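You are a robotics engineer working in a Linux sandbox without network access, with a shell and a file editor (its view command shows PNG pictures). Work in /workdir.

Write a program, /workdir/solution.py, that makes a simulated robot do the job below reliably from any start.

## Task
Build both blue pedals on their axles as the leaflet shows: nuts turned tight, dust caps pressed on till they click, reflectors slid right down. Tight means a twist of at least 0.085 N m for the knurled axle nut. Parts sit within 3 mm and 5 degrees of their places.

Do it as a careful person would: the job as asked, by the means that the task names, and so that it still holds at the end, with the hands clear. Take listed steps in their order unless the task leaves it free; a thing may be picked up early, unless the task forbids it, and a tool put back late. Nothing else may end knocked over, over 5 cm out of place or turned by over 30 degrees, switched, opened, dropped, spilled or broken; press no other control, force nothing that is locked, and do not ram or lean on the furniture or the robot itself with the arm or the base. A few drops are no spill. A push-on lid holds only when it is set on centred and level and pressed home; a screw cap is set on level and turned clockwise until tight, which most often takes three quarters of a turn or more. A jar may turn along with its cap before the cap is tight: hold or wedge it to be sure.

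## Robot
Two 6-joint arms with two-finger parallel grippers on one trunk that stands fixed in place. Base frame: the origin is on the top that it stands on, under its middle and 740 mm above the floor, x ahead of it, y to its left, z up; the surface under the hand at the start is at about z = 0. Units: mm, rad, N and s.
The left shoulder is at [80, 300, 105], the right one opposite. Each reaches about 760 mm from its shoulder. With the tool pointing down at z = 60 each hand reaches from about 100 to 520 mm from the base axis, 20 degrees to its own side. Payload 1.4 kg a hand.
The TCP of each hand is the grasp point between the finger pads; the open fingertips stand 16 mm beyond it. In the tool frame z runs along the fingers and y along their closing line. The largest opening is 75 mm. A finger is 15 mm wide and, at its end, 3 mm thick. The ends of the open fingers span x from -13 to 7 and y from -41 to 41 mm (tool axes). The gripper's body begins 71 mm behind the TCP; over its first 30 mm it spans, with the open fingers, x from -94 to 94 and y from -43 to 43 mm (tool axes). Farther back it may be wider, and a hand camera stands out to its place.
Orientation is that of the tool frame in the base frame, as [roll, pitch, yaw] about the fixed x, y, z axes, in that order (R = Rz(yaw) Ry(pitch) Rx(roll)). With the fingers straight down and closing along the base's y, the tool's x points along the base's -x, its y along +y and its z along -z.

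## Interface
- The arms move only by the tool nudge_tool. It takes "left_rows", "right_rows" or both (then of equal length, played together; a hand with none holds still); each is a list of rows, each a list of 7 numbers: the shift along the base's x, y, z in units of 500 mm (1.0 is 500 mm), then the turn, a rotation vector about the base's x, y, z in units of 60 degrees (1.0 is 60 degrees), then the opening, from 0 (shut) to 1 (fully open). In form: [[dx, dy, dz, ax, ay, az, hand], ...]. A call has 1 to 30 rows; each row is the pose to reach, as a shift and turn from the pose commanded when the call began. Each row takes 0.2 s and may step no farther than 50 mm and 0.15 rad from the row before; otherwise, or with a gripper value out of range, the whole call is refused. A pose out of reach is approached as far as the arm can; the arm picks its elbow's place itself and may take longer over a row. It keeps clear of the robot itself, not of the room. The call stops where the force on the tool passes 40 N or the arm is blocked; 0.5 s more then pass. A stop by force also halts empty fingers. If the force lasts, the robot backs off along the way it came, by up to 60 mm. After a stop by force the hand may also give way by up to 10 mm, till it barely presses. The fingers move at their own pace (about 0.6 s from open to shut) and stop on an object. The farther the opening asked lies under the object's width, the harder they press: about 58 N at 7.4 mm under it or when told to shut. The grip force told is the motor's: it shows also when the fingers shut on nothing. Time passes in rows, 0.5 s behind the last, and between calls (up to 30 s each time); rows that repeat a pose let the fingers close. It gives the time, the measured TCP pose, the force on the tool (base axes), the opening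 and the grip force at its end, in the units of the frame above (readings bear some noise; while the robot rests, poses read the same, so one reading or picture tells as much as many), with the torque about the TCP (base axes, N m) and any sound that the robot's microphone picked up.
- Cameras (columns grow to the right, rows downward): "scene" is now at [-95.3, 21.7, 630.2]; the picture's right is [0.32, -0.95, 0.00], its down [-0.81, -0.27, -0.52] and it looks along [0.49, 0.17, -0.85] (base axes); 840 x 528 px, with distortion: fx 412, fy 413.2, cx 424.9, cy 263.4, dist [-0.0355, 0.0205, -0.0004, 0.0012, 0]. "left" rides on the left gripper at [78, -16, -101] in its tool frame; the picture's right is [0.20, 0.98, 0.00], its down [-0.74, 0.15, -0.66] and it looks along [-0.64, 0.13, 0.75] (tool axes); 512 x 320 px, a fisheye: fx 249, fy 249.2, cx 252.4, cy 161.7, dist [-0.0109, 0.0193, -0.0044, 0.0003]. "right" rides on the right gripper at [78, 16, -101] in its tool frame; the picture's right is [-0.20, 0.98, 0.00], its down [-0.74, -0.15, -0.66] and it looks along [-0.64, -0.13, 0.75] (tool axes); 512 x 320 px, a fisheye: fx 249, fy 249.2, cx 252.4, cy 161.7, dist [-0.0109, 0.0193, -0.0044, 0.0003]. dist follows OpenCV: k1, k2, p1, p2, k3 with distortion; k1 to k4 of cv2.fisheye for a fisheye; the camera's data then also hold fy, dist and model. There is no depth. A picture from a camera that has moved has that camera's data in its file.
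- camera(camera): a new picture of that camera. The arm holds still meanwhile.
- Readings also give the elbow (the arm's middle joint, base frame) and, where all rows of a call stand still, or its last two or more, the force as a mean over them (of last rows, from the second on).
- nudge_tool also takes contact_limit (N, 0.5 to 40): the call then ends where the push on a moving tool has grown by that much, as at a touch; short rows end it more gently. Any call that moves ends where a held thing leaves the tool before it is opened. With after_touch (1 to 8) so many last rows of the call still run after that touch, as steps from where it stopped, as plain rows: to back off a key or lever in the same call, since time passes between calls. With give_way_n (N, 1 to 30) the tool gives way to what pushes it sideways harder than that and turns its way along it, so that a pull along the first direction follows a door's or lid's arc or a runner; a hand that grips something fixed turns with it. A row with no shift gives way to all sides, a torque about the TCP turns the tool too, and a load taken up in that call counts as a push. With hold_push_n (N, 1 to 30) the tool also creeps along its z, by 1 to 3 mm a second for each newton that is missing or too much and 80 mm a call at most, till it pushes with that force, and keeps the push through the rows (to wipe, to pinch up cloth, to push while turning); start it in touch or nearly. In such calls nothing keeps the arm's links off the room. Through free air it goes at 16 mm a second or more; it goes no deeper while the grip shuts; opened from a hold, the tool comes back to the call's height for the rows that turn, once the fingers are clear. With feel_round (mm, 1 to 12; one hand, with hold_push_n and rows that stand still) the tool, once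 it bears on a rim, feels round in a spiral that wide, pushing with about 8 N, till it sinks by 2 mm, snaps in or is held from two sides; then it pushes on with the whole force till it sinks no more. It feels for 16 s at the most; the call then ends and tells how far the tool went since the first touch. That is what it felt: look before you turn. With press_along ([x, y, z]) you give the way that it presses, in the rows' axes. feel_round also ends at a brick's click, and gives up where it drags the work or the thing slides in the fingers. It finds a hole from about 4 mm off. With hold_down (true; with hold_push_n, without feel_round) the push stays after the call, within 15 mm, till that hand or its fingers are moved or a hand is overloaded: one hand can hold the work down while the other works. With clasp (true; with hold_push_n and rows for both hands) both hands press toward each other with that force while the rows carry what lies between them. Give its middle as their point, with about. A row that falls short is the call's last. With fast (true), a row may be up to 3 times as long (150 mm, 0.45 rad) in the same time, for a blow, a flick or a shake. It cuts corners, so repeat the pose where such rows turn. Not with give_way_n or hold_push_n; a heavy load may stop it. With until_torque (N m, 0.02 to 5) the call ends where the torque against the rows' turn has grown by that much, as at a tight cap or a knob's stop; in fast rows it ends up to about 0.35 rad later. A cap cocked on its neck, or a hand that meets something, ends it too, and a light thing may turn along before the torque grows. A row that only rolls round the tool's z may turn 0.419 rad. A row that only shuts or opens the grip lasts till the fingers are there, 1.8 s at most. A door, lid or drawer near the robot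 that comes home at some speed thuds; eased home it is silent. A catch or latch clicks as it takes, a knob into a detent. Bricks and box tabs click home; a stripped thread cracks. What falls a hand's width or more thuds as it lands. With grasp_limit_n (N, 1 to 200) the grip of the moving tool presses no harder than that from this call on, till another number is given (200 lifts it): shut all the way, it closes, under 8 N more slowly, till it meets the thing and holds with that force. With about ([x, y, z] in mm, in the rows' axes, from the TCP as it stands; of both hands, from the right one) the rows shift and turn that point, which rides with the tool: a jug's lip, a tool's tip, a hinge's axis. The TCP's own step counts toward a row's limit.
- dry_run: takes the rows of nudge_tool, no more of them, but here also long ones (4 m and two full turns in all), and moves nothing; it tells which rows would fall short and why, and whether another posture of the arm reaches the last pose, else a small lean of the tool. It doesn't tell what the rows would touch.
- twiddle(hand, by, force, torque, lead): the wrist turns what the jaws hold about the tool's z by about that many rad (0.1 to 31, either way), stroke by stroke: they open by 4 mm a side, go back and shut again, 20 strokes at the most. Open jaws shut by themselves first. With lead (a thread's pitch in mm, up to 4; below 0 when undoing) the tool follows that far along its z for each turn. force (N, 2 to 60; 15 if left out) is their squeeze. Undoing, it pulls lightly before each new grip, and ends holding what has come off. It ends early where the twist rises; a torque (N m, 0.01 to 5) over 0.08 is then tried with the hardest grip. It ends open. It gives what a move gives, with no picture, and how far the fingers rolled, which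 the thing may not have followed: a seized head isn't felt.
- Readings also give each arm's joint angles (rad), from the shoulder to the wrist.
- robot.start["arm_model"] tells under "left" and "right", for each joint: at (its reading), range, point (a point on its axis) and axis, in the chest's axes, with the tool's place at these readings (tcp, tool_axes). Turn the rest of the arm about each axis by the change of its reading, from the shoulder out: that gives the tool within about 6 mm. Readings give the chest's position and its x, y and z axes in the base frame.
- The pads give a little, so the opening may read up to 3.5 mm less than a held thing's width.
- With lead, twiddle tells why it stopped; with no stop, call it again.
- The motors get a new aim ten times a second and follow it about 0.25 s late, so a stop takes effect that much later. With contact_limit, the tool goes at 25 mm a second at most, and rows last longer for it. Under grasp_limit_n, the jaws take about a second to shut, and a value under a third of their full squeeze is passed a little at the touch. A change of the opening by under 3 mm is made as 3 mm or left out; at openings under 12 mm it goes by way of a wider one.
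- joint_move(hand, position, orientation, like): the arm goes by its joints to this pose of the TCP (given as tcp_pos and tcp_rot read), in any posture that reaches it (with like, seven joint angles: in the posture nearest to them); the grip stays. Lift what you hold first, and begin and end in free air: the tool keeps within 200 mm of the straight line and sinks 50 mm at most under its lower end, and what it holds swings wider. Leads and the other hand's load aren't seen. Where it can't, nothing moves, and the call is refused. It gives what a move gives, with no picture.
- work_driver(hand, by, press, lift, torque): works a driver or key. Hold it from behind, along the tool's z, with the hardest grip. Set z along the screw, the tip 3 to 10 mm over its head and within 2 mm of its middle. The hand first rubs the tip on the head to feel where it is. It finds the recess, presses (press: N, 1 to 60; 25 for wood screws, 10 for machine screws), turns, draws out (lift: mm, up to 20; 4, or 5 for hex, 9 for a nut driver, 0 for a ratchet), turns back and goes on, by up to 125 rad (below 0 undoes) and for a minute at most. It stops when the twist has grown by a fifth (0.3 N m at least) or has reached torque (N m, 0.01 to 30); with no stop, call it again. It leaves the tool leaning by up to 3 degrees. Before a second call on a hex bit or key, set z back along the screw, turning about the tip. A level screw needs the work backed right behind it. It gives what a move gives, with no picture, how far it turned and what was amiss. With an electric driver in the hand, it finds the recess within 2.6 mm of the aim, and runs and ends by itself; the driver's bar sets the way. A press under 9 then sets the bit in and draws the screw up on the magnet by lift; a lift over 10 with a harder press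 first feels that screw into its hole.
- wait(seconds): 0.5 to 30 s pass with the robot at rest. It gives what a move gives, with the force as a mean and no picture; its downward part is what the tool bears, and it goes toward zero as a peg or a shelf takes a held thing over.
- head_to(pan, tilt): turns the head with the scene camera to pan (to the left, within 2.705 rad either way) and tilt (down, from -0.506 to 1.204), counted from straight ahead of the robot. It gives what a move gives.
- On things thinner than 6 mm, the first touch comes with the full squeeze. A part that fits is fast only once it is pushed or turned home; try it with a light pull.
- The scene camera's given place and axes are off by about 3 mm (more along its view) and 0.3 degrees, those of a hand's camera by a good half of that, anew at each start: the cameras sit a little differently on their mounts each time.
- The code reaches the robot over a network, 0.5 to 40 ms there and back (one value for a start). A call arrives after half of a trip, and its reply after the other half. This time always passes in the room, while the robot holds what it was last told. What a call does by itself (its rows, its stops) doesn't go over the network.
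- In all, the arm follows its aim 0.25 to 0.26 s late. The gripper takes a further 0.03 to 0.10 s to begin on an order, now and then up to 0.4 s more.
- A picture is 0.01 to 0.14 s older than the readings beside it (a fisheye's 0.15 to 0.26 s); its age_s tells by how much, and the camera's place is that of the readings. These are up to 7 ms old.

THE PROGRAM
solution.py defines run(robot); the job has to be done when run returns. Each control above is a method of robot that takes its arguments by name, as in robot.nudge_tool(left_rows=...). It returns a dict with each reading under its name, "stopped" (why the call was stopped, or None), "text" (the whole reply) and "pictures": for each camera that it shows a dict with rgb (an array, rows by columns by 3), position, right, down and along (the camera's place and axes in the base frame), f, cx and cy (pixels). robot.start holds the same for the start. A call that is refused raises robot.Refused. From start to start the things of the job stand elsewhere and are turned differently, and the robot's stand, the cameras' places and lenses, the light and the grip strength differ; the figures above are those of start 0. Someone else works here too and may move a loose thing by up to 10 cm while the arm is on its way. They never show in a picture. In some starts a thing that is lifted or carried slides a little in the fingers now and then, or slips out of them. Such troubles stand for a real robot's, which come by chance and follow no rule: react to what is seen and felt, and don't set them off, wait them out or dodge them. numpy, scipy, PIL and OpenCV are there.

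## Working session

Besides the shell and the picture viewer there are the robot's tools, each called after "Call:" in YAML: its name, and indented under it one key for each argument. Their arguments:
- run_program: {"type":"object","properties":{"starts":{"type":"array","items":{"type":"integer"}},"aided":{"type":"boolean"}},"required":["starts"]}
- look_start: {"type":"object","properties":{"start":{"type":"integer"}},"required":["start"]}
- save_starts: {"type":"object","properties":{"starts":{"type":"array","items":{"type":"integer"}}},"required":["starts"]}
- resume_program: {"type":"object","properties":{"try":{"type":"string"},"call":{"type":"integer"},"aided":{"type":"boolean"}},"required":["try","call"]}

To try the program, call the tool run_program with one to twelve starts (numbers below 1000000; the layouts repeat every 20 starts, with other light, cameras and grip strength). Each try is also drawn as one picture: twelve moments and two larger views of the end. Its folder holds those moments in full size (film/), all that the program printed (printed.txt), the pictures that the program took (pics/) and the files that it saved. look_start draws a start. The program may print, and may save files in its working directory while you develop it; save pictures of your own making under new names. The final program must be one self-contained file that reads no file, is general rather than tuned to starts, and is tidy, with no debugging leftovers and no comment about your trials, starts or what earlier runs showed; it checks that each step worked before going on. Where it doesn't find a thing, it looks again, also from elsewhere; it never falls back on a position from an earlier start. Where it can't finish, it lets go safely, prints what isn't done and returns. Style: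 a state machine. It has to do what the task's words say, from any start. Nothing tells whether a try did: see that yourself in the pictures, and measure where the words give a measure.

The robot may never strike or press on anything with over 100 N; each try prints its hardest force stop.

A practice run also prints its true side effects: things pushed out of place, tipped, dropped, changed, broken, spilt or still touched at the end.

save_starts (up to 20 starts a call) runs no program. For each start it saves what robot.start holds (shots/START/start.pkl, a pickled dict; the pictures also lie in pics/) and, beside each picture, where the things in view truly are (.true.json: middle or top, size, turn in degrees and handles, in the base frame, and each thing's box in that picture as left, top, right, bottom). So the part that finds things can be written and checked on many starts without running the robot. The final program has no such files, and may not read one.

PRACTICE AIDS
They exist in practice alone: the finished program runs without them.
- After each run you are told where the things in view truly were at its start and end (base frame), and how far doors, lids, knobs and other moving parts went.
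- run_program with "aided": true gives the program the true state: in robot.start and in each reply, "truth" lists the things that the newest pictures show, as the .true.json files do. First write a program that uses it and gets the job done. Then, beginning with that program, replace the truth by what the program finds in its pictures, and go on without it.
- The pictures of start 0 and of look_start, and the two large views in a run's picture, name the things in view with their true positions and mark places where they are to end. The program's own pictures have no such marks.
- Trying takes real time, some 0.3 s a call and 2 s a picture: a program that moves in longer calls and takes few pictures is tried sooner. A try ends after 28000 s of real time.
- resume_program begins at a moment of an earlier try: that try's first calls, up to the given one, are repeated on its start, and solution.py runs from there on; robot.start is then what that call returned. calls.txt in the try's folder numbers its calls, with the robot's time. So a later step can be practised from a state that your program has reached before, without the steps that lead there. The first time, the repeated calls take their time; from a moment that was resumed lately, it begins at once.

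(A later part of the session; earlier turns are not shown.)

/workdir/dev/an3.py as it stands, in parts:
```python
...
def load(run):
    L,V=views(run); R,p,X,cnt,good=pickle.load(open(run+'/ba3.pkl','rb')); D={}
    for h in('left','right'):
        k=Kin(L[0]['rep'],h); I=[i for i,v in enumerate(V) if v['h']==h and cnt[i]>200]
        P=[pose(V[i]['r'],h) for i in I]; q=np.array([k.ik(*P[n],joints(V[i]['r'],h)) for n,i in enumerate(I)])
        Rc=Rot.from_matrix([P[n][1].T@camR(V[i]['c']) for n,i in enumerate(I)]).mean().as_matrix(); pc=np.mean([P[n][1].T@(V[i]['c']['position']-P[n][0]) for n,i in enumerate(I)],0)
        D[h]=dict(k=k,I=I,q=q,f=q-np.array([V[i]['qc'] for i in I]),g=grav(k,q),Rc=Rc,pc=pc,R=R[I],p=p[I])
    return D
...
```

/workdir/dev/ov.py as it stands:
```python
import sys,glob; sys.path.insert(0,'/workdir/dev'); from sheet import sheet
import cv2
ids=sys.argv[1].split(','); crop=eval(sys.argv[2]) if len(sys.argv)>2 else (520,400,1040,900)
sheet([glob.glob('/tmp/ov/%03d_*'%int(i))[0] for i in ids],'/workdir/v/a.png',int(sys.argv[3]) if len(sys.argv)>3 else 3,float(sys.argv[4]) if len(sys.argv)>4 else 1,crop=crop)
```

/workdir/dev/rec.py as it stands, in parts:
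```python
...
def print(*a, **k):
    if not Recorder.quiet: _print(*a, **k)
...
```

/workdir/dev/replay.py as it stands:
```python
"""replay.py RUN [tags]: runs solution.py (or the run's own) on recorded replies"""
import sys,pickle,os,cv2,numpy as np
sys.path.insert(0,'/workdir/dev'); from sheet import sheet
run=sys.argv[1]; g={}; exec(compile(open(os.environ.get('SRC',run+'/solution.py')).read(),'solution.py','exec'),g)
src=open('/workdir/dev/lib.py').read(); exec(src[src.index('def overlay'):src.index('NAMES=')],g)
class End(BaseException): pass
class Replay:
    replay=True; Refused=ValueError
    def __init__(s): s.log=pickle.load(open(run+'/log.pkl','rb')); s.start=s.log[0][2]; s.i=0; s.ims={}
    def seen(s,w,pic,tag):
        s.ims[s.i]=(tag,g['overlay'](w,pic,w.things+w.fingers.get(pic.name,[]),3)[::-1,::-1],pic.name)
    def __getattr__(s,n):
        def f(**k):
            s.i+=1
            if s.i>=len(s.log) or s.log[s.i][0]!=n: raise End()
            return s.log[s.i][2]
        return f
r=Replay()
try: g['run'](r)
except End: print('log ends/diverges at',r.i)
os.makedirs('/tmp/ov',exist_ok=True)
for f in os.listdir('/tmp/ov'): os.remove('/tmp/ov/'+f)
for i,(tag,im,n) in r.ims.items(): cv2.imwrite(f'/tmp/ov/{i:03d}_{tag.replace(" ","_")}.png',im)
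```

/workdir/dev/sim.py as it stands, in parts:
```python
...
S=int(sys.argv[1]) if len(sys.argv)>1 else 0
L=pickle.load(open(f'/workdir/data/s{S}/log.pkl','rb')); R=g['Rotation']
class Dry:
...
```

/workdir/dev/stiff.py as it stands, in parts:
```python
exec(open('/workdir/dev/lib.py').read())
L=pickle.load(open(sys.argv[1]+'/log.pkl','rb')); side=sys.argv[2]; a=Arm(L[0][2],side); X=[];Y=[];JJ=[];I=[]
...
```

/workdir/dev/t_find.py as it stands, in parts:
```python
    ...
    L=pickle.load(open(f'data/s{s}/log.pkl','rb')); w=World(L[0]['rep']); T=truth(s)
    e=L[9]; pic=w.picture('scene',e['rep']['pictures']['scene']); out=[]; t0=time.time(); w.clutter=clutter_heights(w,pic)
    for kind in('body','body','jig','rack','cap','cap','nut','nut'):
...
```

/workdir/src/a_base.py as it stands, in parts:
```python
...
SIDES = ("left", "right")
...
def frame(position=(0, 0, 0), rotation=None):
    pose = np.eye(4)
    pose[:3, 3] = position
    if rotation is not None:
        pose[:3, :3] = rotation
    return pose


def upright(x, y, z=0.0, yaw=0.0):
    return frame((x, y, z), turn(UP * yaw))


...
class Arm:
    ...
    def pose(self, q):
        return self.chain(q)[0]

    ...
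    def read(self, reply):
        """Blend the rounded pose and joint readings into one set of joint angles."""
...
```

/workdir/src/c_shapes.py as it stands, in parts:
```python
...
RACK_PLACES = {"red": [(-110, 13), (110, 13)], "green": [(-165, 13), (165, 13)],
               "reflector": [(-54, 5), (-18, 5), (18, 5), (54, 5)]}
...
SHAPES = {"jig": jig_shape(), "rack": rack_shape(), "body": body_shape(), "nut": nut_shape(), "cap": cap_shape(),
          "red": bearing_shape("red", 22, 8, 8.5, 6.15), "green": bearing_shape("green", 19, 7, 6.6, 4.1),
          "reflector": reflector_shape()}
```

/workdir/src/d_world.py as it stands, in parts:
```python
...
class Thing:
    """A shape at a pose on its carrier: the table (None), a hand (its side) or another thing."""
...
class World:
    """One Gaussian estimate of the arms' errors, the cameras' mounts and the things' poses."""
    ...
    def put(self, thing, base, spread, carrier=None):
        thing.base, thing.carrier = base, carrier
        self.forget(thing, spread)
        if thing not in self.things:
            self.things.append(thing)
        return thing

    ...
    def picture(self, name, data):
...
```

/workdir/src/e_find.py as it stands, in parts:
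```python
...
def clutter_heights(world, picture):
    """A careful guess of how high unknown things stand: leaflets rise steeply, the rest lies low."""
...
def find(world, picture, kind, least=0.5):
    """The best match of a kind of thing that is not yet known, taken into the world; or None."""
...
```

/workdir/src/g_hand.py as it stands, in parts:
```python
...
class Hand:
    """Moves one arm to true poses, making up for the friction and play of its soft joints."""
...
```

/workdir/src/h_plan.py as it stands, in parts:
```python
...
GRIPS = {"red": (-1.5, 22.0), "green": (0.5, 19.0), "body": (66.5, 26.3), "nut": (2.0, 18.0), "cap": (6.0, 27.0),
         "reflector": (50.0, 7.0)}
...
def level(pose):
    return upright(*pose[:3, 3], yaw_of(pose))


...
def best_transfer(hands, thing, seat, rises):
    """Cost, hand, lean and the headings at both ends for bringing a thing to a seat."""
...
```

```bash
cd /workdir; export OMP_NUM_THREADS=1 OPENBLAS_NUM_THREADS=1; cut -c1-200 runs/016_start0/printed.txt | grep -v "^  look" | head -90; python3 dev/replay.py runs/016_start0 > /tmp/rp.txt; ls /tmp/ov | tail -32 | tr '\n' ' '
```

```text
[(120.0, 78.0, 0)]
cap plan 1.18 left 12.000000000000002 -14.999999999999998 -119.99999999999999
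 settle [0.1  0.33 0.57]
 at [ 0.75 -0.19  0.61] [ 1.02 -7.09  0.38]
 width 25.6 57.7 moved [ 0.02 -0.05  0.35]
 in hand [ 5.5  -0.04 23.43] tilt [-12.32   0.16] yaw 164.7
 in hand [ 4.94  0.02 23.28] tilt [-12.5    0.07] yaw 164.7
 in hand [ 4.98  0.02 23.17] tilt [-12.36   0.02] yaw 164.7 25.6
[ -2.03  -1.63 145.76] tilt [0.07 0.34] yaw -105.1 [ 4.98  0.01 23.17] tilt [-12.32   0.1 ] yaw 164.7
 settle [ 0.21 -0.13 -0.56]
[ -0.25  -0.28 134.67] tilt [-0.12  0.12] yaw -105.0 [ 4.99  0.01 23.14] tilt [-12.23   0.1 ] yaw 164.7
 settle [-0.12 -0.16 -0.34]
[ -0.26   0.21 134.69] tilt [-0.17  0.01] yaw -105.1 [ 5.    0.01 23.12] tilt [-12.2    0.12] yaw 164.7
127 [ -0.46  -0.44 128.81] tilt [-0.01  0.27] yaw -105.1 lag [ 10.  31. -15.  23.  17.  -0.] F [5.7, -3.5, 3.2] T [0.09, -0.01, 0.02] w 25.6
123 [ -0.52  -0.18 123.76] tilt [-0.02  0.02] yaw -105.1 lag [  1.   3. -14.  24.  15.  -0.] F [3.4, -2.4, 2.8] T [0.12, 0.05, 0.0] w 25.6
[ -0.72  -0.02 123.59] tilt [-0.05  0.01] yaw -105.2 [ 5.01  0.02 23.11] tilt [-12.19   0.1 ] yaw 164.7
119 [ -0.68  -0.11 120.84] tilt [-0.05  0.06] yaw -105.2 lag [ 10.  34. -19.  28.   1.  -0.] F [4.3, -3.4, 3.6] T [0.03, 0.07, 0.03] w 25.6
115 [ -0.58  -0.08 116.96] tilt [-0.11 -0.05] yaw -105.2 lag [ 10.  36. -23.  32.   1.  -0.] F [4.7, -4.3, 2.7] T [0.02, 0.1, -0.01] w 25.6
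[ -0.42  -0.06 116.74] tilt [-0.14 -0.08] yaw -105.1 [ 5.01  0.02 23.11] tilt [-12.19   0.1 ] yaw 164.7
4 [  0.13   0.62 116.29] tilt [-0.01  0.16] yaw -105.1 lag [  3.   9. -13.   6.   4.  -0.] F [3.3, -1.6, 2.5] T [0.04, 0.05, 0.01] w 25.6 []
8 [  0.28   0.93 115.52] tilt [-0.05  0.07] yaw -105.1 lag [  2.  -9. -27.  -2.   4.  -1.] F [3.9, -1.7, 7.2] T [0.01, 0.1, -0.02] w 25.6 []
12 [  0.51   1.39 114.77] tilt [-0.11 -0.05] yaw -105.1 lag [  1. -26. -41.  -8.   5.  -2.] F [2.6, -1.7, 10.9] T [-0.02, 0.09, 0.01] w 25.6 []
16 [  0.62   1.62 114.08] tilt [-0.14 -0.1 ] yaw -105.1 lag [  1. -43. -55. -15.   5.  -2.] F [3.5, -1.1, 14.3] T [-0.02, 0.08, 0.02] w 25.6 []
20 [  0.61   1.47 112.49] tilt [-0.09 -0.01] yaw -105.1 lag [  2. -63. -63. -30.   8.  -2.] F [4.5, -1.9, 17.0] T [0.0, 0.28, -0.01] w 25.6 | heard: snap [('heard', 'snap')]
24 [  1.14   2.45 110.68] tilt [-0.15 -0.12] yaw -105.1 lag [  1. -82. -73. -38.   8.  -3.] F [2.4, -0.1, 21.1] T [0.02, 0.28, 0.01] w 25.6 []
28 [  1.5    3.07 109.59] tilt [-0.23 -0.28] yaw -105.1 lag [  1. -99. -91. -40.   9.  -4.] F [2.7, -1.3, 25.0] T [-0.01, 0.26, -0.01] w 25.6 []
32 [  1.58   3.1  107.53] tilt [-0.24 -0.29] yaw -105.1 lag [   2. -117. -100.  -52.   10.   -4.] F [4.0, -0.7, 28.7] T [0.02, 0.28, 0.0] w 25.6 []
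[  1.58   3.1  107.53] tilt [-0.24 -0.29] yaw -105.1 [(115.0, 39.0, 0)]
released lag [-0.  3.  6. -2.  2.  0.] F [-0.5, -0.8, -0.8] T [-0.03, -0.01, 0.0] w 40.6
[  0.16   0.06 115.3 ] tilt [0.02 0.09] yaw -105.1
[  0.22   0.2  115.33] tilt [0.06 0.19] yaw -105.1
[(115.0, 39.0, 0)]
reflector plan 1.74 left 12.000000000000002 -90.0 -90.0
 settle [ 0.33 -0.28  1.16]
 at [-0.33 -0.63  0.16] [-3.92 -1.58  0.84]
 width 6.1 58.2 moved [-0.07 -0.13  0.24]
 in hand [13.32  1.08 66.18] tilt [-12.03  -0.24] yaw 90.1
 in hand [13.39  0.65 66.2 ] tilt [-11.44  -0.58] yaw 90.1
 in hand [13.19  0.32 66.24] tilt [-11.17  -0.3 ] yaw 90.2 6.1
[ -1.96  -0.35 115.6 ] tilt [ 0.27 -0.05] yaw -0.2 [13.13  0.28 66.25] tilt [-11.13  -0.24] yaw 90.2
 settle [ 0.17 -0.25 -0.17]
[ -0.48   0.01 105.06] tilt [-0.03 -0.12] yaw 0.0 [13.08  0.21 66.25] tilt [-11.08  -0.16] yaw 90.2
 settle [ 0.25  0.29 -0.27]
[  0.34  -0.38 104.89] tilt [-0.3   0.08] yaw 0.0 [13.05  0.19 66.26] tilt [-11.05  -0.14] yaw 90.2
97 [-0.05  0.62 97.72] tilt [-0.13 -0.13] yaw -0.0 lag [  9.  33. -16.  27.  16.   0.] F [5.6, -2.2, 2.9] T [0.11, 0.05, 0.0] w 6.1
92 [ 0.13  0.61 92.94] tilt [-0.11 -0.04] yaw 0.0 lag [ -1.  30. -14.  26.   0.  -0.] F [5.3, -1.9, 2.4] T [0.07, 0.08, 0.01] w 6.1
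[-0.2   1.14 92.45] tilt [-0.17 -0.15] yaw -0.1 [13.05  0.18 66.26] tilt [-11.05  -0.13] yaw 90.2
80 [-0.19  0.59 81.56] tilt [-0.05  0.19] yaw -0.1 lag [ 11.  26. -11.  23.   1.   0.] F [5.4, -3.9, 2.6] T [0.06, 0.1, 0.05] w 6.1
65 [-0.43  0.31 65.9 ] tilt [0.04 0.08] yaw -0.1 lag [  9.  28. -11.  22.  15.   1.] F [4.6, -3.2, 3.2] T [0.09, 0.09, 0.03] w 6.1
54 [-0.33 -0.2  56.07] tilt [0.01 0.04] yaw -0.0 lag [ -0.   3. -19.  29.  -0.   1.] F [1.1, -0.9, 3.1] T [0.02, 0.04, 0.02] w 6.1
[-0.47 -0.02 56.19] tilt [0.02 0.03] yaw -0.0 [13.05  0.18 66.26] tilt [-11.05  -0.13] yaw 90.2
released lag [-3.  3.  7. -1. -1. -0.] F [0.1, -0.5, -0.4] T [0.04, -0.01, 0.04] w 21.1
[-0. -0. 45.] tilt [-0. -0.] yaw -0.0
[-0.02 -0.02 47.95] tilt [-0.08 -0.  ] yaw 0.6
[(49.0, -90.0, 0)]
reflector plan 2.05 left 12.000000000000002 -90.0 -90.0
 settle [-0.2  -0.61  0.18]
 at [-0.   -0.35  0.07] [-5.02 -1.06  2.36]
 width 6.1 58.5 moved [-0.04 -0.01  0.3 ]
 in hand [13.62  0.74 66.09] tilt [-12.02  -0.28] yaw 90.2
 in hand [13.68  0.26 66.1 ] tilt [-11.49  -0.31] yaw 90.7
 in hand [13.27  0.24 66.13] tilt [-11.17  -0.33] yaw 90.8 6.1
[ -1.21   0.58 115.  ] tilt [ 0.08 -0.22] yaw 0.0 [13.13  0.33 66.14] tilt [-11.08  -0.41] yaw 90.7
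 settle [-0.21 -0.46  0.24]
[ -0.49   0.16 105.65] tilt [ 0.07 -0.16] yaw -0.0 [13.16  0.34 66.13] tilt [-11.12  -0.41] yaw 90.7
 settle [-0.32 -0.41  0.65]
[ -0.27   0.31 105.72] tilt [ 0.15 -0.02] yaw 0.0 [13.14  0.35 66.13] tilt [-11.12  -0.41] yaw 90.6
97 [ 0.42 -0.34 99.33] tilt [-0.05  0.08] yaw 0.1 lag [ -1.  36. -21.  30. -17.  -1.] F [6.3, -4.8, 3.4] T [0.0, 0.12, -0.01] w 6.1
92 [ 0.49 -0.25 93.94] tilt [0.   0.13] yaw 0.1 lag [ -1.  33. -14.  24.  -2.  -1.] F [5.5, -4.4, 2.3] T [0.04, 0.07, -0.03] w 6.1
[ 0.35  0.13 93.29] tilt [-0.05  0.03] yaw 0.0 [13.13  0.34 66.12] tilt [-11.11  -0.41] yaw 90.7
80 [ 0.29 -0.32 82.21] tilt [-0.07 -0.01] yaw 0.1 lag [ -1.  37. -21.  31.  -1.   0.] F [5.8, -4.3, 2.3] T [0.06, 0.05, 0.0] w 6.1
65 [ 0.63 -0.19 67.46] tilt [-0.08 -0.04] yaw 0.1 lag [ -0.  36. -21.  32.  -1.   0.] F [5.8, -3.9, 2.8] T [0.09, 0.06, -0.03] w 6.1
54 [ 0.51 -0.64 57.29] tilt [0.01 0.11] yaw 0.1 lag [ -1.  34. -20.  31.  -1.   1.] F [4.8, -2.9, 2.2] T [0.04, 0.07, -0.01] w 6.1
[ 0.54  0.27 56.84] tilt [-0.04 -0.06] yaw 0.0 [13.13  0.34 66.12] tilt [-11.11  -0.41] yaw 90.7
released lag [-1.  4. 11. -3. -2.  1.] F [0.5, 0.7, -0.6] T [0.03, -0.03, 0.02] w 21.1
[ 0. -0. 45.] tilt [ 0. -0.] yaw 0.1
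[ 0.14  0.04 47.95] tilt [0.24 0.12] yaw -0.2
[(49.0, -91.0, 0)]
409_cap_above.png 413_cap_over.png 417_cap_over.png 420_cap_z123.png 423_cap_z115.png 432_.png 435_cap_open.png 437_cap_clear.png 439_reflector_hover.png 442_reflector_near.png 444_reflector_around.png 446_reflector_shut.png 448_reflector_lifted.png 450_reflector_above.png 452_reflector_over.png 456_reflector_over.png 459_reflector_z92.png 463_reflector_z54.png 465_reflector_open.png 467_reflector_clear.png 469_reflector_hover.png 472_reflector_near.png 474_reflector_around.png 476_reflector_shut.png 478_reflector_lifted.png 480_reflector_above.png 488_reflector_over.png 494_reflector_over.png 497_reflector_z92.png 501_reflector_z54.png 503_reflector_open.png 505_reflector_clear.png 
```

```bash
cd /workdir; export OMP_NUM_THREADS=1 OPENBLAS_NUM_THREADS=1; python3 dev/ov.py "417,432,437,450,456,467,480,501,505" "(420,330,1120,930)" 3 0.62
```

```text
(no output)
```

View /workdir/v/a.png

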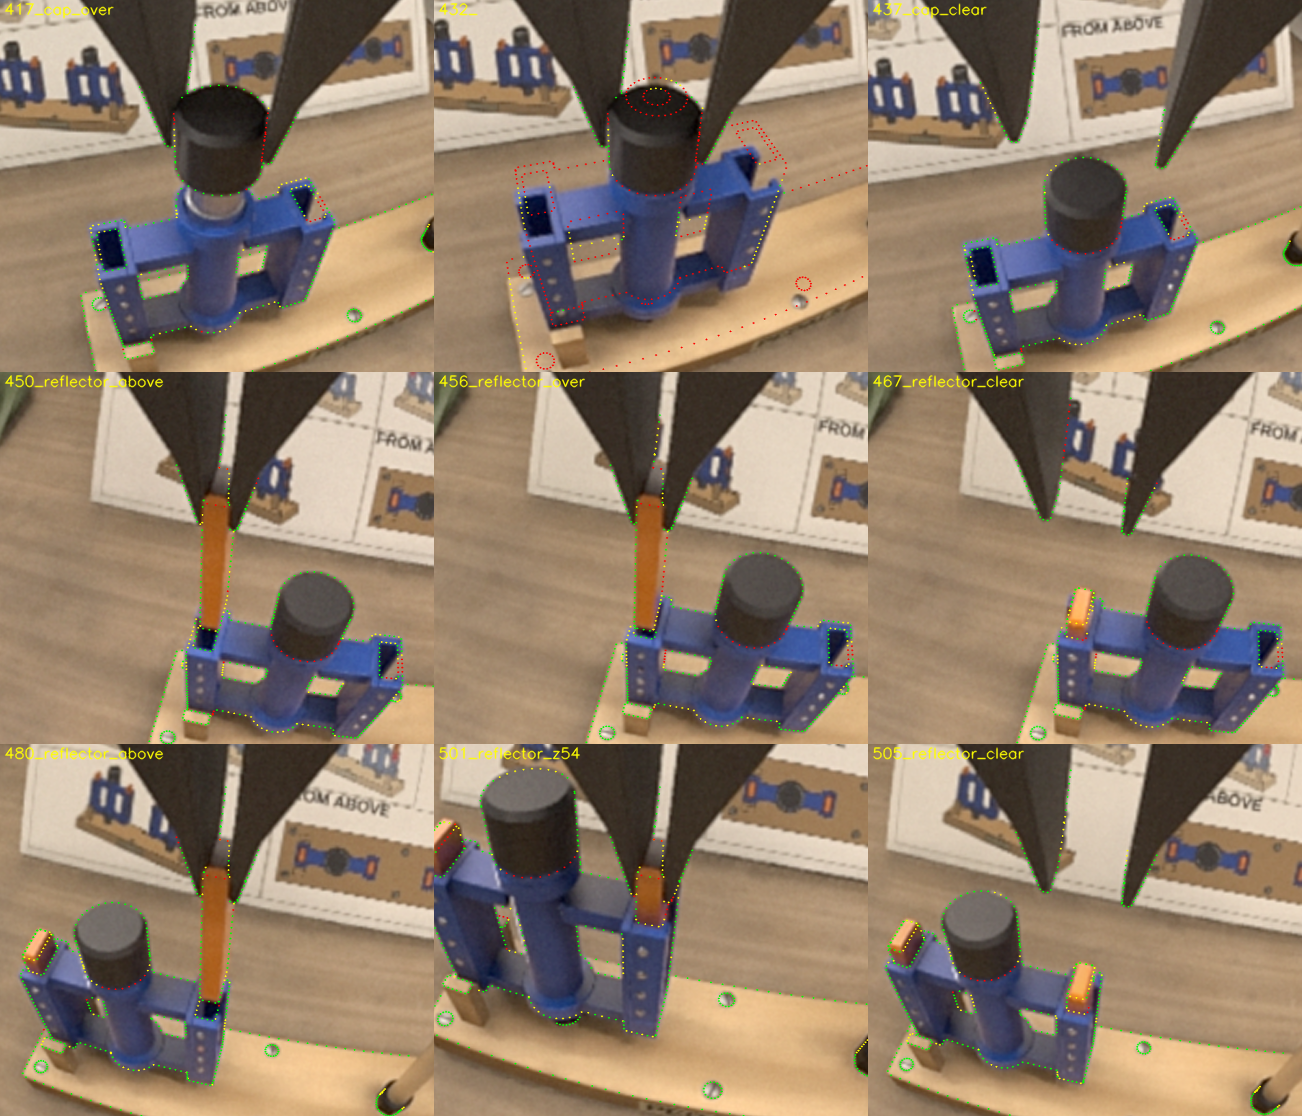

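View /workdir/runs/016_start0/film.png

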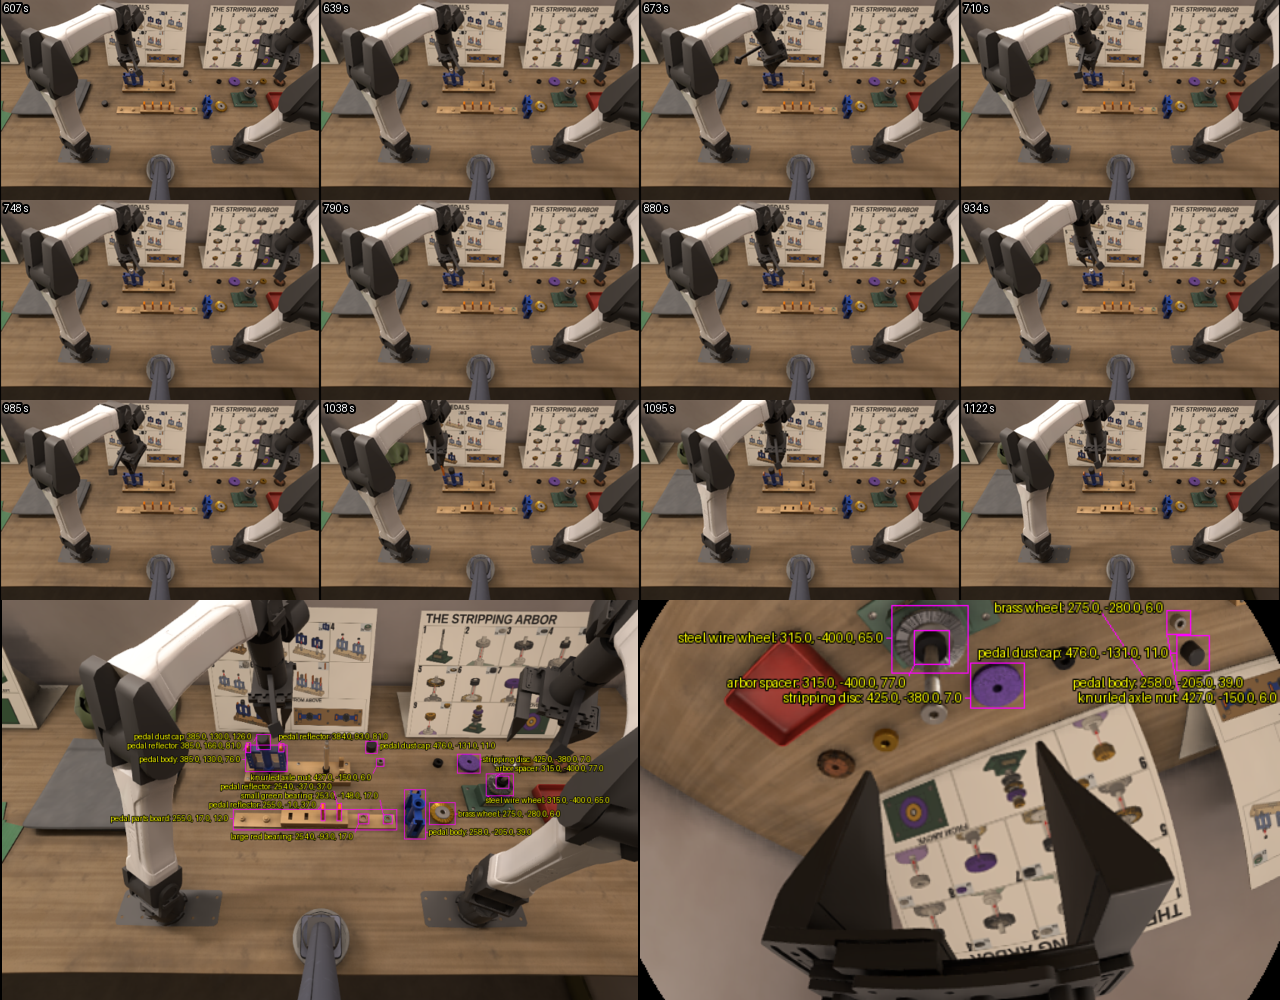

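```bash
cd /workdir; export OMP_NUM_THREADS=1 OPENBLAS_NUM_THREADS=1; df -h /workdir | tail -1; du -sh runs data; cat dev/t_find.py; cat > dev/t_plan.py <<'E'
exec(open('/workdir/dev/lib.py').read())
HEIGHTS={"red":(128,62,34),"body":(128,37,37),"green":(128,114,112.7),"nut":(128,126,120),"cap":(131,115,115),"reflector":(101,49,49)}
GRIPS['reflector']=(53.5,7.)
for S in eval(sys.argv[1]):
    L=pickle.load(open(f'/workdir/data/s{S}/log.pkl','rb')); w=World(L[0]['rep']); H=[Hand(None,w,s) for s in SIDES]
    pic=w.picture('scene',L[9]['rep']['pictures']['scene']); w.clutter=clutter_heights(w,pic); P={}
    for kind in ('body','body','jig','rack','cap','cap','nut','nut'):
        t=find(w,pic,kind); P.setdefault(kind,[]).append(t)
        if kind=='rack':
            for k,pl in RACK_PLACES.items():
                for x,z in pl: P.setdefault(k,[]).append(w.put(Thing(k,SHAPES[k],None),upright(x,0,z),[.4,.4,.02,1e-3,1e-3,.02],t))
    w.clutter=clutter_heights(w,pic); jig=w.pose(P['jig'][0]); print('layout',S,'jig',jig[:2,3].round(),'rack',w.pose(P['rack'][0])[:2,3].round())
    for kind,(entry,low,home) in HEIGHTS.items():
        xs=(-70,70) if kind!='reflector' else (-107.2,-32.8,32.8,107.2); out=[]; t0=time.time()
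        for t in P[kind]:
            row=[]
            for x in xs:
                c=[best_transfer([h],t,level(jig@frame((x,0,entry))),(15,low-entry)) for h in H]
                row.append('/'.join('-' if np.isinf(v[0]) else '%.1f@%d'%(v[0],round(deg(v[2]))) for v in c))
            out.append('%s %s'%(w.pose(t)[:2,3].round(),' '.join(row)))
        print('  ',kind,' | '.join(out))
        for t,x in zip(P[kind],xs): w.put(t,level(jig@frame((x,0,home))),[.1]*6)
E
(python3 dev/t_plan.py "range(0,10)" > /tmp/p0.txt &  python3 dev/t_plan.py "range(10,20)" > /tmp/p1.txt; wait); cat /tmp/p0.txt /tmp/p1.txt | grep -v reflector | cut -c1-150
```

```text
/dev/vda        252G  2.9G   79G   4% /
845M	runs
4.0K	data
from lib import *
import lib
lib.DEBUG=len(sys.argv)>2
ims=[]
for s in eval(sys.argv[1]):
    L=pickle.load(open(f'data/s{s}/log.pkl','rb')); w=World(L[0]['rep']); T=truth(s)
    e=L[9]; pic=w.picture('scene',e['rep']['pictures']['scene']); out=[]; t0=time.time(); w.clutter=clutter_heights(w,pic)
    for kind in('body','body','jig','rack','cap','cap','nut','nut'):
        t=find(w,pic,kind)
        if t is None: out.append(kind+' NONE'); continue
        if kind=='rack':
            for k,pl in RACK_PLACES.items():
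                for x,z in pl: w.put(Thing(k,SHAPES[k],None),upright(x,0,z),[.4,.4,.02,1e-3,1e-3,.02],t)
        p=w.pose(t); m=w.fit(pic,[t])[2][0]
        tr=[np.array(u[1:3]) for u in T if u[0]==kind]
        if kind=='rack': tr=[np.mean([u[1:3] for u in T if u[0]=='green'],0)]
        if tr:
            d=min(np.linalg.norm(p[:2,3]-u) for u in tr); out.append('%s %.0f%s m%.2f'%(kind,d,' WRONG' if d>15 else '',m))
        else: out.append('%s %.0f,%.0f@%.0f m%.2f'%(kind,*p[:2,3],deg(yaw_of(p)),m))
    print(s,'%.1fs'%(time.time()-t0),' | '.join(out))
    ims.append(overlay(w,pic,w.things,2.5,(200,130,600,380)))
sheet(ims[:4],'v/a.png',2,1)
layout 0 jig [386.  62.] rack [256.  19.]
   red [255. -91.] 1.4@18/1.4@18 1.2@12/1.9@36 | [258. 129.] 1.4@18/1.4@18 1.2@12/2.3@36
   body [ 259. -203.] 2.0@36/2.3@36 1.8@30/- | [167. 220.] 2.2@36/1.6@30 2.3@24/-
   green [ 255. -146.] 1.7@18/1.7@18 1.5@12/2.2@36 | [258. 184.] 1.7@18/1.7@18 1.4@12/2.2@36
   nut [450. 203.] 2.7@18/- 2.5@12/- | [ 429. -148.] 3.0@30/2.7@18 3.0@30/3.2@36
   cap [ 477. -129.] 2.2@36/1.7@18 2.2@36/2.2@36 | [287. 265.] 1.9@18/2.2@36 1.5@12/2.2@36
layout 1 jig [384.  57.] rack [281. 129.]
   red [293.  20.] 1.4@18/1.4@18 1.2@12/1.8@36 | [270. 238.] 1.5@18/1.7@30 1.2@12/1.9@30
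   body [ 437. -104.] 1.9@36/1.6@30 1.7@30/- | [162. 109.] 1.6@30/1.6@30 1.5@24/-
   green [299. -35.] 1.6@18/1.6@18 1.5@12/2.0@30 | [264. 293.] 1.7@18/- 1.5@12/-
   nut [451. 219.] 2.7@18/- 2.5@12/- | [ 312. -103.] 2.7@18/2.6@18 2.5@12/3.2@36
   cap [254. -94.] 1.5@24/1.4@18 1.2@12/2.0@36 | [542. 289.] 1.8@24/- 1.5@12/-
layout 2 jig [336. -39.] rack [221. -90.]
   red [ 222. -200.] 1.6@24/1.2@12 1.4@18/1.4@18 | [220.  20.] 1.6@24/1.1@12 1.2@12/1.3@18
   body [ 276. -111.] 1.7@36/1.4@24 1.5@30/1.5@30 | [403.  56.] 1.7@36/1.4@24 1.5@24/1.5@30
   green [ 223. -255.] 2.0@30/1.4@12 2.0@30/1.7@18 | [220.  75.] 1.8@24/1.4@12 1.4@12/1.6@18
   nut [402. 134.] 2.8@24/2.9@24 2.5@12/2.9@24 | [403. -72.] 3.2@24/2.7@12 2.9@18/2.9@18
   cap [219. 202.] 1.8@24/1.4@18 1.3@12/1.4@18 | [ 426. -178.] 2.2@36/1.4@12 2.2@36/1.6@18
layout 3 jig [383.  57.] rack [224.  60.]
   red [212. -49.] 1.4@18/1.4@18 1.2@12/1.9@30 | [236. 169.] 1.5@18/1.4@18 1.2@12/1.8@30
   body [ 391. -182.] -/2.1@36 3.0@36/- | [415. 224.] 1.8@30/- 1.9@30/-
   green [ 206. -104.] 1.6@18/1.6@18 1.5@12/2.1@30 | [242. 224.] 1.7@18/1.8@24 1.4@12/2.0@30
   nut [315.  44.] 2.7@18/2.7@18 2.6@18/3.2@36 | [ 440. -136.] 3.0@30/2.7@18 3.0@30/3.2@36
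   cap [ 275. -177.] 1.5@24/1.4@18 1.4@18/2.0@36 | [316. 264.] 1.8@18/- 1.5@12/-
layout 4 jig [385.  64.] rack [254.  79.]
   red [246. -30.] 1.4@18/1.4@18 1.2@12/1.9@36 | [262. 189.] 1.4@18/1.5@24 1.2@12/2.4@36
   body [ 309. -179.] 1.5@30/1.5@30 1.5@30/- | [459. 129.] 1.6@30/1.9@36 1.4@24/-
   green [242. -85.] 1.6@18/1.6@18 1.5@12/2.2@36 | [266. 244.] 1.7@18/2.0@30 1.4@12/2.2@36
   nut [426. -96.] 2.8@24/2.7@18 2.8@24/3.2@36 | [316.   8.] 2.8@18/2.7@18 2.7@18/3.2@36
   cap [445. 219.] 1.7@18/- 1.5@12/- | [ 401. -178.] 2.0@30/1.6@18 2.0@30/2.2@36
layout 5 jig [386. 110.] rack [226. 108.]
   red [220.  -2.] 1.3@18/1.5@24 1.2@12/- | [232. 217.] 1.4@18/1.5@24 1.2@12/-
   body [ 408. -167.] 2.0@36/2.0@36 2.6@36/- | [469.  91.] 2.1@30/2.1@36 1.9@24/-
   green [218. -57.] 1.6@18/1.8@24 1.4@12/- | [234. 272.] 1.7@18/2.5@36 1.5@12/-
   nut [442. 252.] 2.6@18/- 2.5@12/- | [428. -64.] 2.7@18/2.8@24 2.6@18/-
   cap [291. -80.] 1.6@18/1.8@24 1.5@12/- | [306. 194.] 1.6@18/1.9@24 1.5@12/-
layout 6 jig [385.  61.] rack [234. -12.]
   red [ 240. -122.] 1.4@18/1.4@18 1.2@12/1.9@36 | [228.  98.] 1.4@18/1.4@18 1.2@12/2.2@36
   body [ 454. -118.] 1.7@36/1.6@30 1.8@36/- | [427. 278.] 2.1@36/- 1.7@30/-
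   green [ 243. -177.] 1.7@18/1.6@18 1.6@18/2.3@36 | [226. 153.] 1.7@18/1.7@18 1.4@12/2.2@36
   nut [304. 172.] 2.7@18/2.7@18 2.5@12/3.2@36 | [ 297. -124.] 2.7@18/2.7@18 2.5@12/3.2@36
   cap [ 372. -183.] 2.0@30/1.6@18 2.0@30/2.2@36 | [271. 230.] 1.6@18/1.7@30 1.2@12/1.9@36
layout 7 jig [386.  62.] rack [256.  57.]
   red [251. -53.] 1.4@18/1.4@18 1.2@12/1.9@36 | [261. 167.] 1.4@18/1.4@18 1.2@12/2.3@36
   body [126. -35.] 1.5@30/2.4@30 1.3@24/- | [297. 312.] 1.6@30/- 1.6@24/-
   green [ 249. -108.] 1.8@24/1.7@18 1.5@12/2.2@36 | [263. 222.] 1.9@24/3.0@30 1.4@12/2.2@36
   nut [418. 237.] 2.7@18/- 2.5@12/- | [ 392. -171.] 3.0@30/2.7@18 3.0@30/3.2@36
   cap [ 347. -247.] 2.3@36/1.7@18 2.4@36/2.2@36 | [432. 280.] 1.8@18/- 1.5@12/-
layout 8 jig [389.  63.] rack [238.  29.]
   red [229. -81.] 1.4@18/1.4@18 1.2@12/1.9@36 | [247. 139.] 1.4@18/1.4@18 1.2@12/2.4@36
   body [418. 304.] 1.6@30/- 1.6@24/- | [480.   0.] 1.6@30/1.6@30 1.4@24/-
   green [ 225. -135.] 1.7@18/1.6@18 1.5@12/2.3@36 | [251. 194.] 1.7@18/1.7@18 1.4@12/2.2@36
   nut [314. 172.] 2.7@18/2.8@24 2.5@12/3.2@36 | [ 338. -102.] 2.7@18/2.7@18 2.5@12/3.2@36
   cap [ 388. -159.] 2.0@30/1.7@18 2.0@30/2.2@36 | [228. 262.] 1.6@18/1.7@30 1.2@12/1.9@36
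layout 9 jig [337. 110.] rack [202.  71.]
   red [199. -39.] 1.2@12/1.4@18 1.1@12/1.9@36 | [205. 181.] 1.3@12/1.4@18 1.2@12/2.5@36
   body [ 405. -138.] 2.4@36/2.0@30 2.1@36/- | [418. 261.] 1.4@24/- 1.4@24/-
   green [197. -94.] 1.5@12/1.6@18 1.6@12/3.2@36 | [206. 236.] 1.5@12/1.8@24 1.6@12/3.2@36
   nut [272. 234.] 2.6@18/3.0@30 2.6@18/3.2@36 | [306. -58.] 2.5@12/2.7@18 2.5@12/3.2@36
   cap [377. 359.] 1.3@12/- 1.2@12/- | [ 320. -157.] 1.4@18/1.4@18 1.4@18/2.0@36
layout 10 jig [390.  63.] rack [253. 137.]
   red [258.  27.] 1.4@18/1.4@18 1.2@12/1.9@36 | [249. 246.] 1.5@18/1.7@30 1.2@12/3.1@36
   body [ 390. -174.] -/2.4@36 3.0@36/- | [472. 289.] 1.8@30/- 1.9@30/-
   green [260. -28.] 1.6@18/1.6@18 1.4@12/2.2@36 | [247. 301.] 1.7@18/- 1.5@12/-
   nut [323. 159.] 2.8@24/2.8@18 2.7@18/3.2@36 | [ 467. -110.] 3.0@30/2.7@18 3.0@30/3.2@36
   cap [ 252. -187.] 1.6@24/1.5@18 1.4@18/2.0@36 | [338. 311.] 1.6@24/- 1.2@12/-
layout 11 jig [336. -41.] rack [171. -80.]
   red [ 170. -190.] 1.6@24/1.2@12 1.3@18/1.4@18 | [172.  30.] 1.6@24/1.1@12 1.2@12/1.3@18
   body [ 431. -194.] -/1.5@24 -/1.7@30 | [399. 156.] 1.7@36/1.8@36 1.5@24/2.0@36
   green [ 169. -245.] 1.9@24/1.5@12 1.8@24/1.7@18 | [172.  85.] 1.9@24/1.4@12 1.5@12/1.6@18
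   nut [237.  77.] 2.9@24/2.5@12 2.5@12/2.7@18 | [ 261. -177.] 2.9@24/2.5@12 2.7@18/2.7@18
   cap [ 329. -273.] -/1.4@12 -/1.6@18 | [256. 165.] 1.8@30/1.4@18 1.3@12/1.4@18
layout 12 jig [386.  60.] rack [261.  60.]
   red [261. -50.] 1.4@18/1.4@18 1.2@12/1.9@36 | [261. 170.] 1.4@18/1.4@18 1.2@12/3.1@36
   body [128. 172.] 1.6@30/2.0@36 1.4@24/- | [467.  31.] 2.0@36/2.2@36 2.2@30/-
   green [ 261. -105.] 1.7@18/1.6@18 1.5@12/3.2@36 | [261. 225.] 1.7@18/2.0@30 1.4@12/3.2@36
   nut [361. 292.] 2.7@18/- 2.5@12/- | [407. -98.] 2.7@18/2.7@18 2.7@18/3.2@36
   cap [ 405. -164.] 2.1@30/1.7@18 2.0@30/2.2@36 | [316. 203.] 1.8@18/2.1@30 1.5@12/2.2@36
layout 13 jig [385.  63.] rack [223.  84.]
   red [219. -26.] 1.4@18/1.4@18 1.2@12/1.9@36 | [227. 194.] 1.5@18/1.4@18 1.2@12/2.4@36
   body [ 216. -198.] 2.2@36/2.4@30 1.8@30/- | [467. 140.] 2.0@36/- 1.6@24/-
   green [217. -81.] 1.6@18/1.6@18 1.5@12/2.2@36 | [229. 249.] 1.7@18/2.0@30 1.5@12/2.2@36
   nut [381. 289.] 2.7@18/- 2.5@12/- | [314. -77.] 2.7@18/2.7@18 2.5@12/3.2@36
   cap [ 424. -118.] 1.8@24/1.7@18 1.8@24/2.2@36 | [286. 270.] 1.8@18/2.2@36 1.5@12/2.2@36
layout 14 jig [340.  15.] rack [189. -28.]
   red [ 193. -138.] 1.5@18/1.2@12 1.2@12/1.6@24 | [184.  81.] 1.5@18/1.2@12 1.2@12/1.5@24
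   body [412. -70.] 1.6@30/1.5@24 1.4@24/1.8@36 | [323. 194.] 1.8@30/1.7@36 1.4@24/1.7@36
   green [ 196. -193.] 1.7@18/1.5@12 1.6@18/1.9@24 | [182. 136.] 1.7@18/1.5@12 1.4@12/1.8@24
   nut [260.  48.] 2.7@18/2.5@12 2.5@12/2.8@24 | [257.  -7.] 2.7@18/2.5@12 2.5@12/2.8@24
   cap [412. 228.] 1.8@24/- 1.4@12/- | [ 269. -178.] 1.8@24/1.5@12 1.6@18/1.8@24
layout 15 jig [390.  61.] rack [284.  59.]
   red [305. -49.] 1.5@18/1.4@18 1.2@12/1.9@36 | [264. 167.] 1.5@18/1.4@18 1.2@12/2.1@36
   body [ 427. -171.] -/1.6@30 -/- | [453. 175.] 1.7@30/- 1.5@24/-
   green [ 315. -103.] 1.7@18/1.6@18 1.5@12/2.2@36 | [254. 221.] 1.7@18/1.8@24 1.4@12/2.2@36
   nut [384. 233.] 2.7@18/- 2.5@12/- | [487. -49.] 2.9@24/2.7@18 2.9@24/3.2@36
   cap [ 235. -208.] 1.8@24/1.8@18 1.8@24/2.3@36 | [370. 299.] 1.5@24/- 1.2@12/-
layout 16 jig [389.  60.] rack [263.  60.]
   red [264. -50.] 1.5@18/1.4@18 1.2@12/1.9@36 | [262. 170.] 1.5@18/1.4@18 1.2@12/2.7@36
   body [136. 143.] 2.0@36/1.9@30 1.6@24/- | [ 433. -224.] -/1.6@30 -/-
   green [ 264. -105.] 1.7@18/1.6@18 1.5@12/2.2@36 | [262. 225.] 1.7@18/2.0@30 1.4@12/2.2@36
   nut [318.  55.] 2.7@18/2.7@18 2.5@12/3.6@36 | [326. -88.] 2.7@18/2.7@18 2.5@12/3.2@36
   cap [ 341. -140.] 1.8@24/1.6@18 1.6@18/2.2@36 | [286. 308.] 1.8@24/- 1.5@12/-
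layout 17 jig [382.  17.] rack [258.  17.]
   red [258. -93.] 1.5@24/1.3@18 1.3@12/1.7@30 | [257. 127.] 1.5@24/1.3@18 1.3@12/1.7@30
   body [462. -29.] 1.7@36/1.5@24 1.5@24/1.9@36 | [162.  96.] 1.7@36/1.6@30 1.5@24/1.7@36
   green [ 259. -148.] 1.8@24/1.5@12 1.5@12/2.0@24 | [256. 182.] 1.8@24/1.7@18 1.5@12/1.9@24
   nut [335. 271.] 2.8@24/- 2.5@12/- | [ 340. -135.] 2.9@24/2.7@18 2.6@18/3.0@30
   cap [ 472. -253.] -/1.6@18 -/2.0@30 | [390. 213.] 1.6@24/1.9@36 1.3@12/1.9@36
layout 18 jig [386.  59.] rack [270.  25.]
   red [259. -85.] 1.4@18/1.4@18 1.2@12/1.9@36 | [281. 134.] 1.4@18/1.4@18 1.2@12/2.0@30
   body [132.  72.] 2.4@36/1.6@30 1.8@24/- | [456. 118.] 1.9@30/2.0@36 1.7@24/-
   green [ 253. -140.] 1.7@18/1.6@18 1.5@12/2.2@36 | [286. 189.] 1.7@18/1.8@24 1.5@12/2.2@36
   nut [342. 251.] 2.7@18/3.2@36 2.5@12/3.2@36 | [ 400. -132.] 2.8@24/2.7@18 2.8@24/3.2@36
   cap [ 416. -215.] -/1.6@18 -/2.2@36 | [399. 263.] 1.8@24/- 1.5@12/-
layout 19 jig [385.  57.] rack [253. 102.]
   red [259.  -8.] 1.4@18/1.4@18 1.2@12/1.9@36 | [247. 212.] 1.5@18/1.5@24 1.2@12/1.9@30
   body [ 180. -129.] 1.7@30/1.5@30 1.7@24/- | [452. 142.] 1.8@30/3.1@36 1.4@24/-
   green [262. -63.] 1.6@18/1.6@18 1.5@12/2.2@36 | [244. 267.] 1.7@18/2.1@36 1.5@12/2.2@36
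   nut [308.  43.] 2.7@18/2.7@18 2.5@12/3.2@36 | [321.  99.] 2.8@24/2.8@24 2.7@12/3.2@36
   cap [ 413. -214.] -/1.6@18 -/2.2@36 | [409. 271.] 1.8@24/- 1.5@12/-
```

```bash
cd /workdir; cat /tmp/p0.txt /tmp/p1.txt | grep reflector | sed 's/@[0-9]*//g' | cut -c1-200
```

```text
   reflector [256. -35.] 4.1/3.4 3.5/3.8 3.2/- 3.0/- | [256.   1.] 4.0/3.5 3.5/3.8 3.2/- 2.9/- | [257.  37.] 4.0/3.6 3.4/3.9 3.1/- 2.8/- | [257.  73.] 3.9/3.6 3.4/3.9 3.0/- 2.7/-
   reflector [287.  75.] 3.9/3.2 3.4/3.7 3.1/- 2.8/- | [283. 111.] 3.9/3.5 3.3/3.8 3.0/- 2.7/- | [280. 147.] 3.8/3.8 3.3/3.9 2.9/- 2.6/- | [276. 183.] 3.7/4.8 3.2/4.9 2.9/- 2.6/-
   reflector [ 222. -144.] -/2.7 4.7/3.1 4.5/3.4 4.4/4.0 | [ 222. -108.] -/2.8 4.5/3.2 4.0/3.5 3.7/4.1 | [221. -72.] -/2.9 4.5/3.2 3.9/3.6 3.5/4.2 | [221. -36.] -/3.0 4.4/3.3 3.8/3.7 3.5/4.3
   reflector [218.   6.] 4.0/3.5 3.5/4.1 3.2/- 2.9/- | [222.  42.] 4.0/3.6 3.4/4.2 3.1/- 2.8/- | [226.  78.] 3.9/3.7 3.3/4.3 3.0/- 2.7/- | [230. 114.] 3.8/4.2 3.3/4.4 3.0/- 2.7/-
   reflector [250.  26.] 3.7/3.6 3.4/4.0 3.1/- 2.8/- | [253.  61.] 3.7/3.7 3.3/4.0 3.0/- 2.7/- | [256.  97.] 3.6/3.8 3.2/4.1 2.9/- 2.7/- | [258. 133.] 3.5/4.3 3.2/4.4 2.9/- 2.6/-
   reflector [223.  54.] 3.5/3.8 3.2/- 2.9/- 2.8/- | [225.  90.] 3.4/3.9 3.1/- 2.8/- 2.7/- | [227. 126.] 3.3/4.2 3.0/- 2.7/- 2.6/- | [229. 161.] 3.3/- 2.9/- 2.6/- 2.5/-
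   reflector [237. -66.] 4.3/3.4 3.8/3.7 3.5/- 3.2/- | [235. -30.] 4.3/3.4 3.7/3.8 3.4/- 3.1/- | [233.   6.] 4.2/3.5 3.6/3.8 3.3/- 3.0/- | [231.  42.] 4.2/3.5 3.6/3.9 3.2/- 2.9/-
   reflector [254.   3.] 4.0/3.5 3.5/3.9 3.1/- 2.9/- | [255.  39.] 3.9/3.6 3.4/3.9 3.1/- 2.8/- | [257.  75.] 3.9/3.7 3.3/4.0 3.0/- 2.7/- | [258. 111.] 3.8/3.8 3.2/4.1 2.9/- 2.6/-
   reflector [234. -25.] 4.0/3.6 3.5/4.0 3.2/- 2.9/- | [236.  11.] 4.0/3.7 3.4/4.0 3.1/- 2.8/- | [239.  47.] 3.9/3.7 3.4/4.1 3.1/- 2.8/- | [242.  83.] 3.8/3.8 3.3/4.1 3.0/- 2.7/-
   reflector [200.  17.] 3.8/3.9 3.4/4.6 3.0/- 2.9/- | [201.  53.] 3.7/3.9 3.3/4.6 3.0/- 2.9/- | [202.  89.] 3.6/4.0 3.2/4.6 2.9/- 2.8/- | [203. 125.] 3.5/4.3 3.2/4.7 2.8/- 2.7/-
   reflector [255.  83.] 3.9/3.6 3.4/3.9 3.1/- 2.8/- | [254. 119.] 3.9/3.7 3.3/4.0 3.0/- 2.7/- | [253. 155.] 3.8/4.2 3.2/4.3 2.9/- 2.6/- | [251. 190.] 3.7/- 3.1/- 2.8/- 2.6/-
   reflector [ 170. -134.] -/2.9 4.9/3.3 4.5/3.7 4.3/4.5 | [171. -98.] -/3.0 4.7/3.4 4.1/3.8 3.8/4.5 | [171. -62.] -/3.1 -/3.5 4.0/3.9 3.7/- | [171. -26.] -/3.2 -/3.7 4.1/- 3.6/-
   reflector [261.   6.] 4.0/3.5 3.5/3.8 3.2/- 2.9/- | [261.  42.] 4.0/3.5 3.4/3.9 3.1/- 2.8/- | [261.  78.] 3.9/3.6 3.3/3.9 3.0/- 2.7/- | [261. 114.] 3.8/3.8 3.3/4.0 3.0/- 2.7/-
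   reflector [221.  30.] 4.1/3.7 3.5/4.0 3.2/- 2.9/- | [222.  66.] 4.0/3.8 3.5/4.1 3.1/- 2.8/- | [224. 102.] 4.0/3.9 3.4/4.2 3.1/- 2.7/- | [225. 138.] 3.9/4.3 3.3/4.5 3.0/- 2.7/-
   reflector [191. -82.] -/3.0 4.1/3.4 3.8/4.0 3.5/- | [190. -46.] -/3.1 4.0/3.5 3.7/4.1 3.3/- | [188. -10.] -/3.2 4.0/3.5 3.6/4.3 3.2/- | [187.  26.] -/3.2 3.9/3.6 3.5/4.2 3.2/-
   reflector [294.   6.] 4.2/3.2 3.6/3.5 3.3/- 3.0/- | [288.  41.] 4.1/3.3 3.6/3.6 3.2/- 2.9/- | [281.  77.] 4.1/3.3 3.5/3.6 3.2/- 2.9/- | [274. 112.] 4.0/3.4 3.4/3.7 3.1/- 2.8/-
   reflector [263.   6.] 4.0/3.4 3.5/3.8 3.2/- 2.9/- | [263.  42.] 4.0/3.5 3.4/3.8 3.1/- 2.8/- | [263.  78.] 3.9/3.6 3.4/3.9 3.0/- 2.7/- | [263. 114.] 3.8/3.7 3.3/4.0 3.0/- 2.7/-
   reflector [258. -37.] -/3.1 3.9/3.4 3.3/4.0 3.2/- | [258.  -1.] -/3.2 3.8/3.5 3.3/4.0 3.2/- | [257.  35.] -/3.3 3.7/3.6 3.2/4.1 3.1/- | [257.  71.] -/3.3 3.7/3.6 3.1/4.2 3.0/-
   reflector [264. -29.] 3.9/3.3 3.4/3.9 3.1/- 2.9/- | [268.   7.] 3.9/3.4 3.4/3.9 3.1/- 2.8/- | [272.  43.] 3.8/3.4 3.3/4.0 3.0/- 2.7/- | [275.  78.] 3.7/3.6 3.2/4.0 2.9/- 2.6/-
   reflector [256.  48.] 4.1/3.3 3.5/3.8 3.2/- 2.9/- | [254.  84.] 4.0/3.4 3.4/3.9 3.1/- 2.8/- | [252. 120.] 3.9/3.7 3.3/3.9 3.0/- 2.7/- | [250. 156.] 3.8/4.1 3.3/4.3 2.9/- 2.6/-
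```

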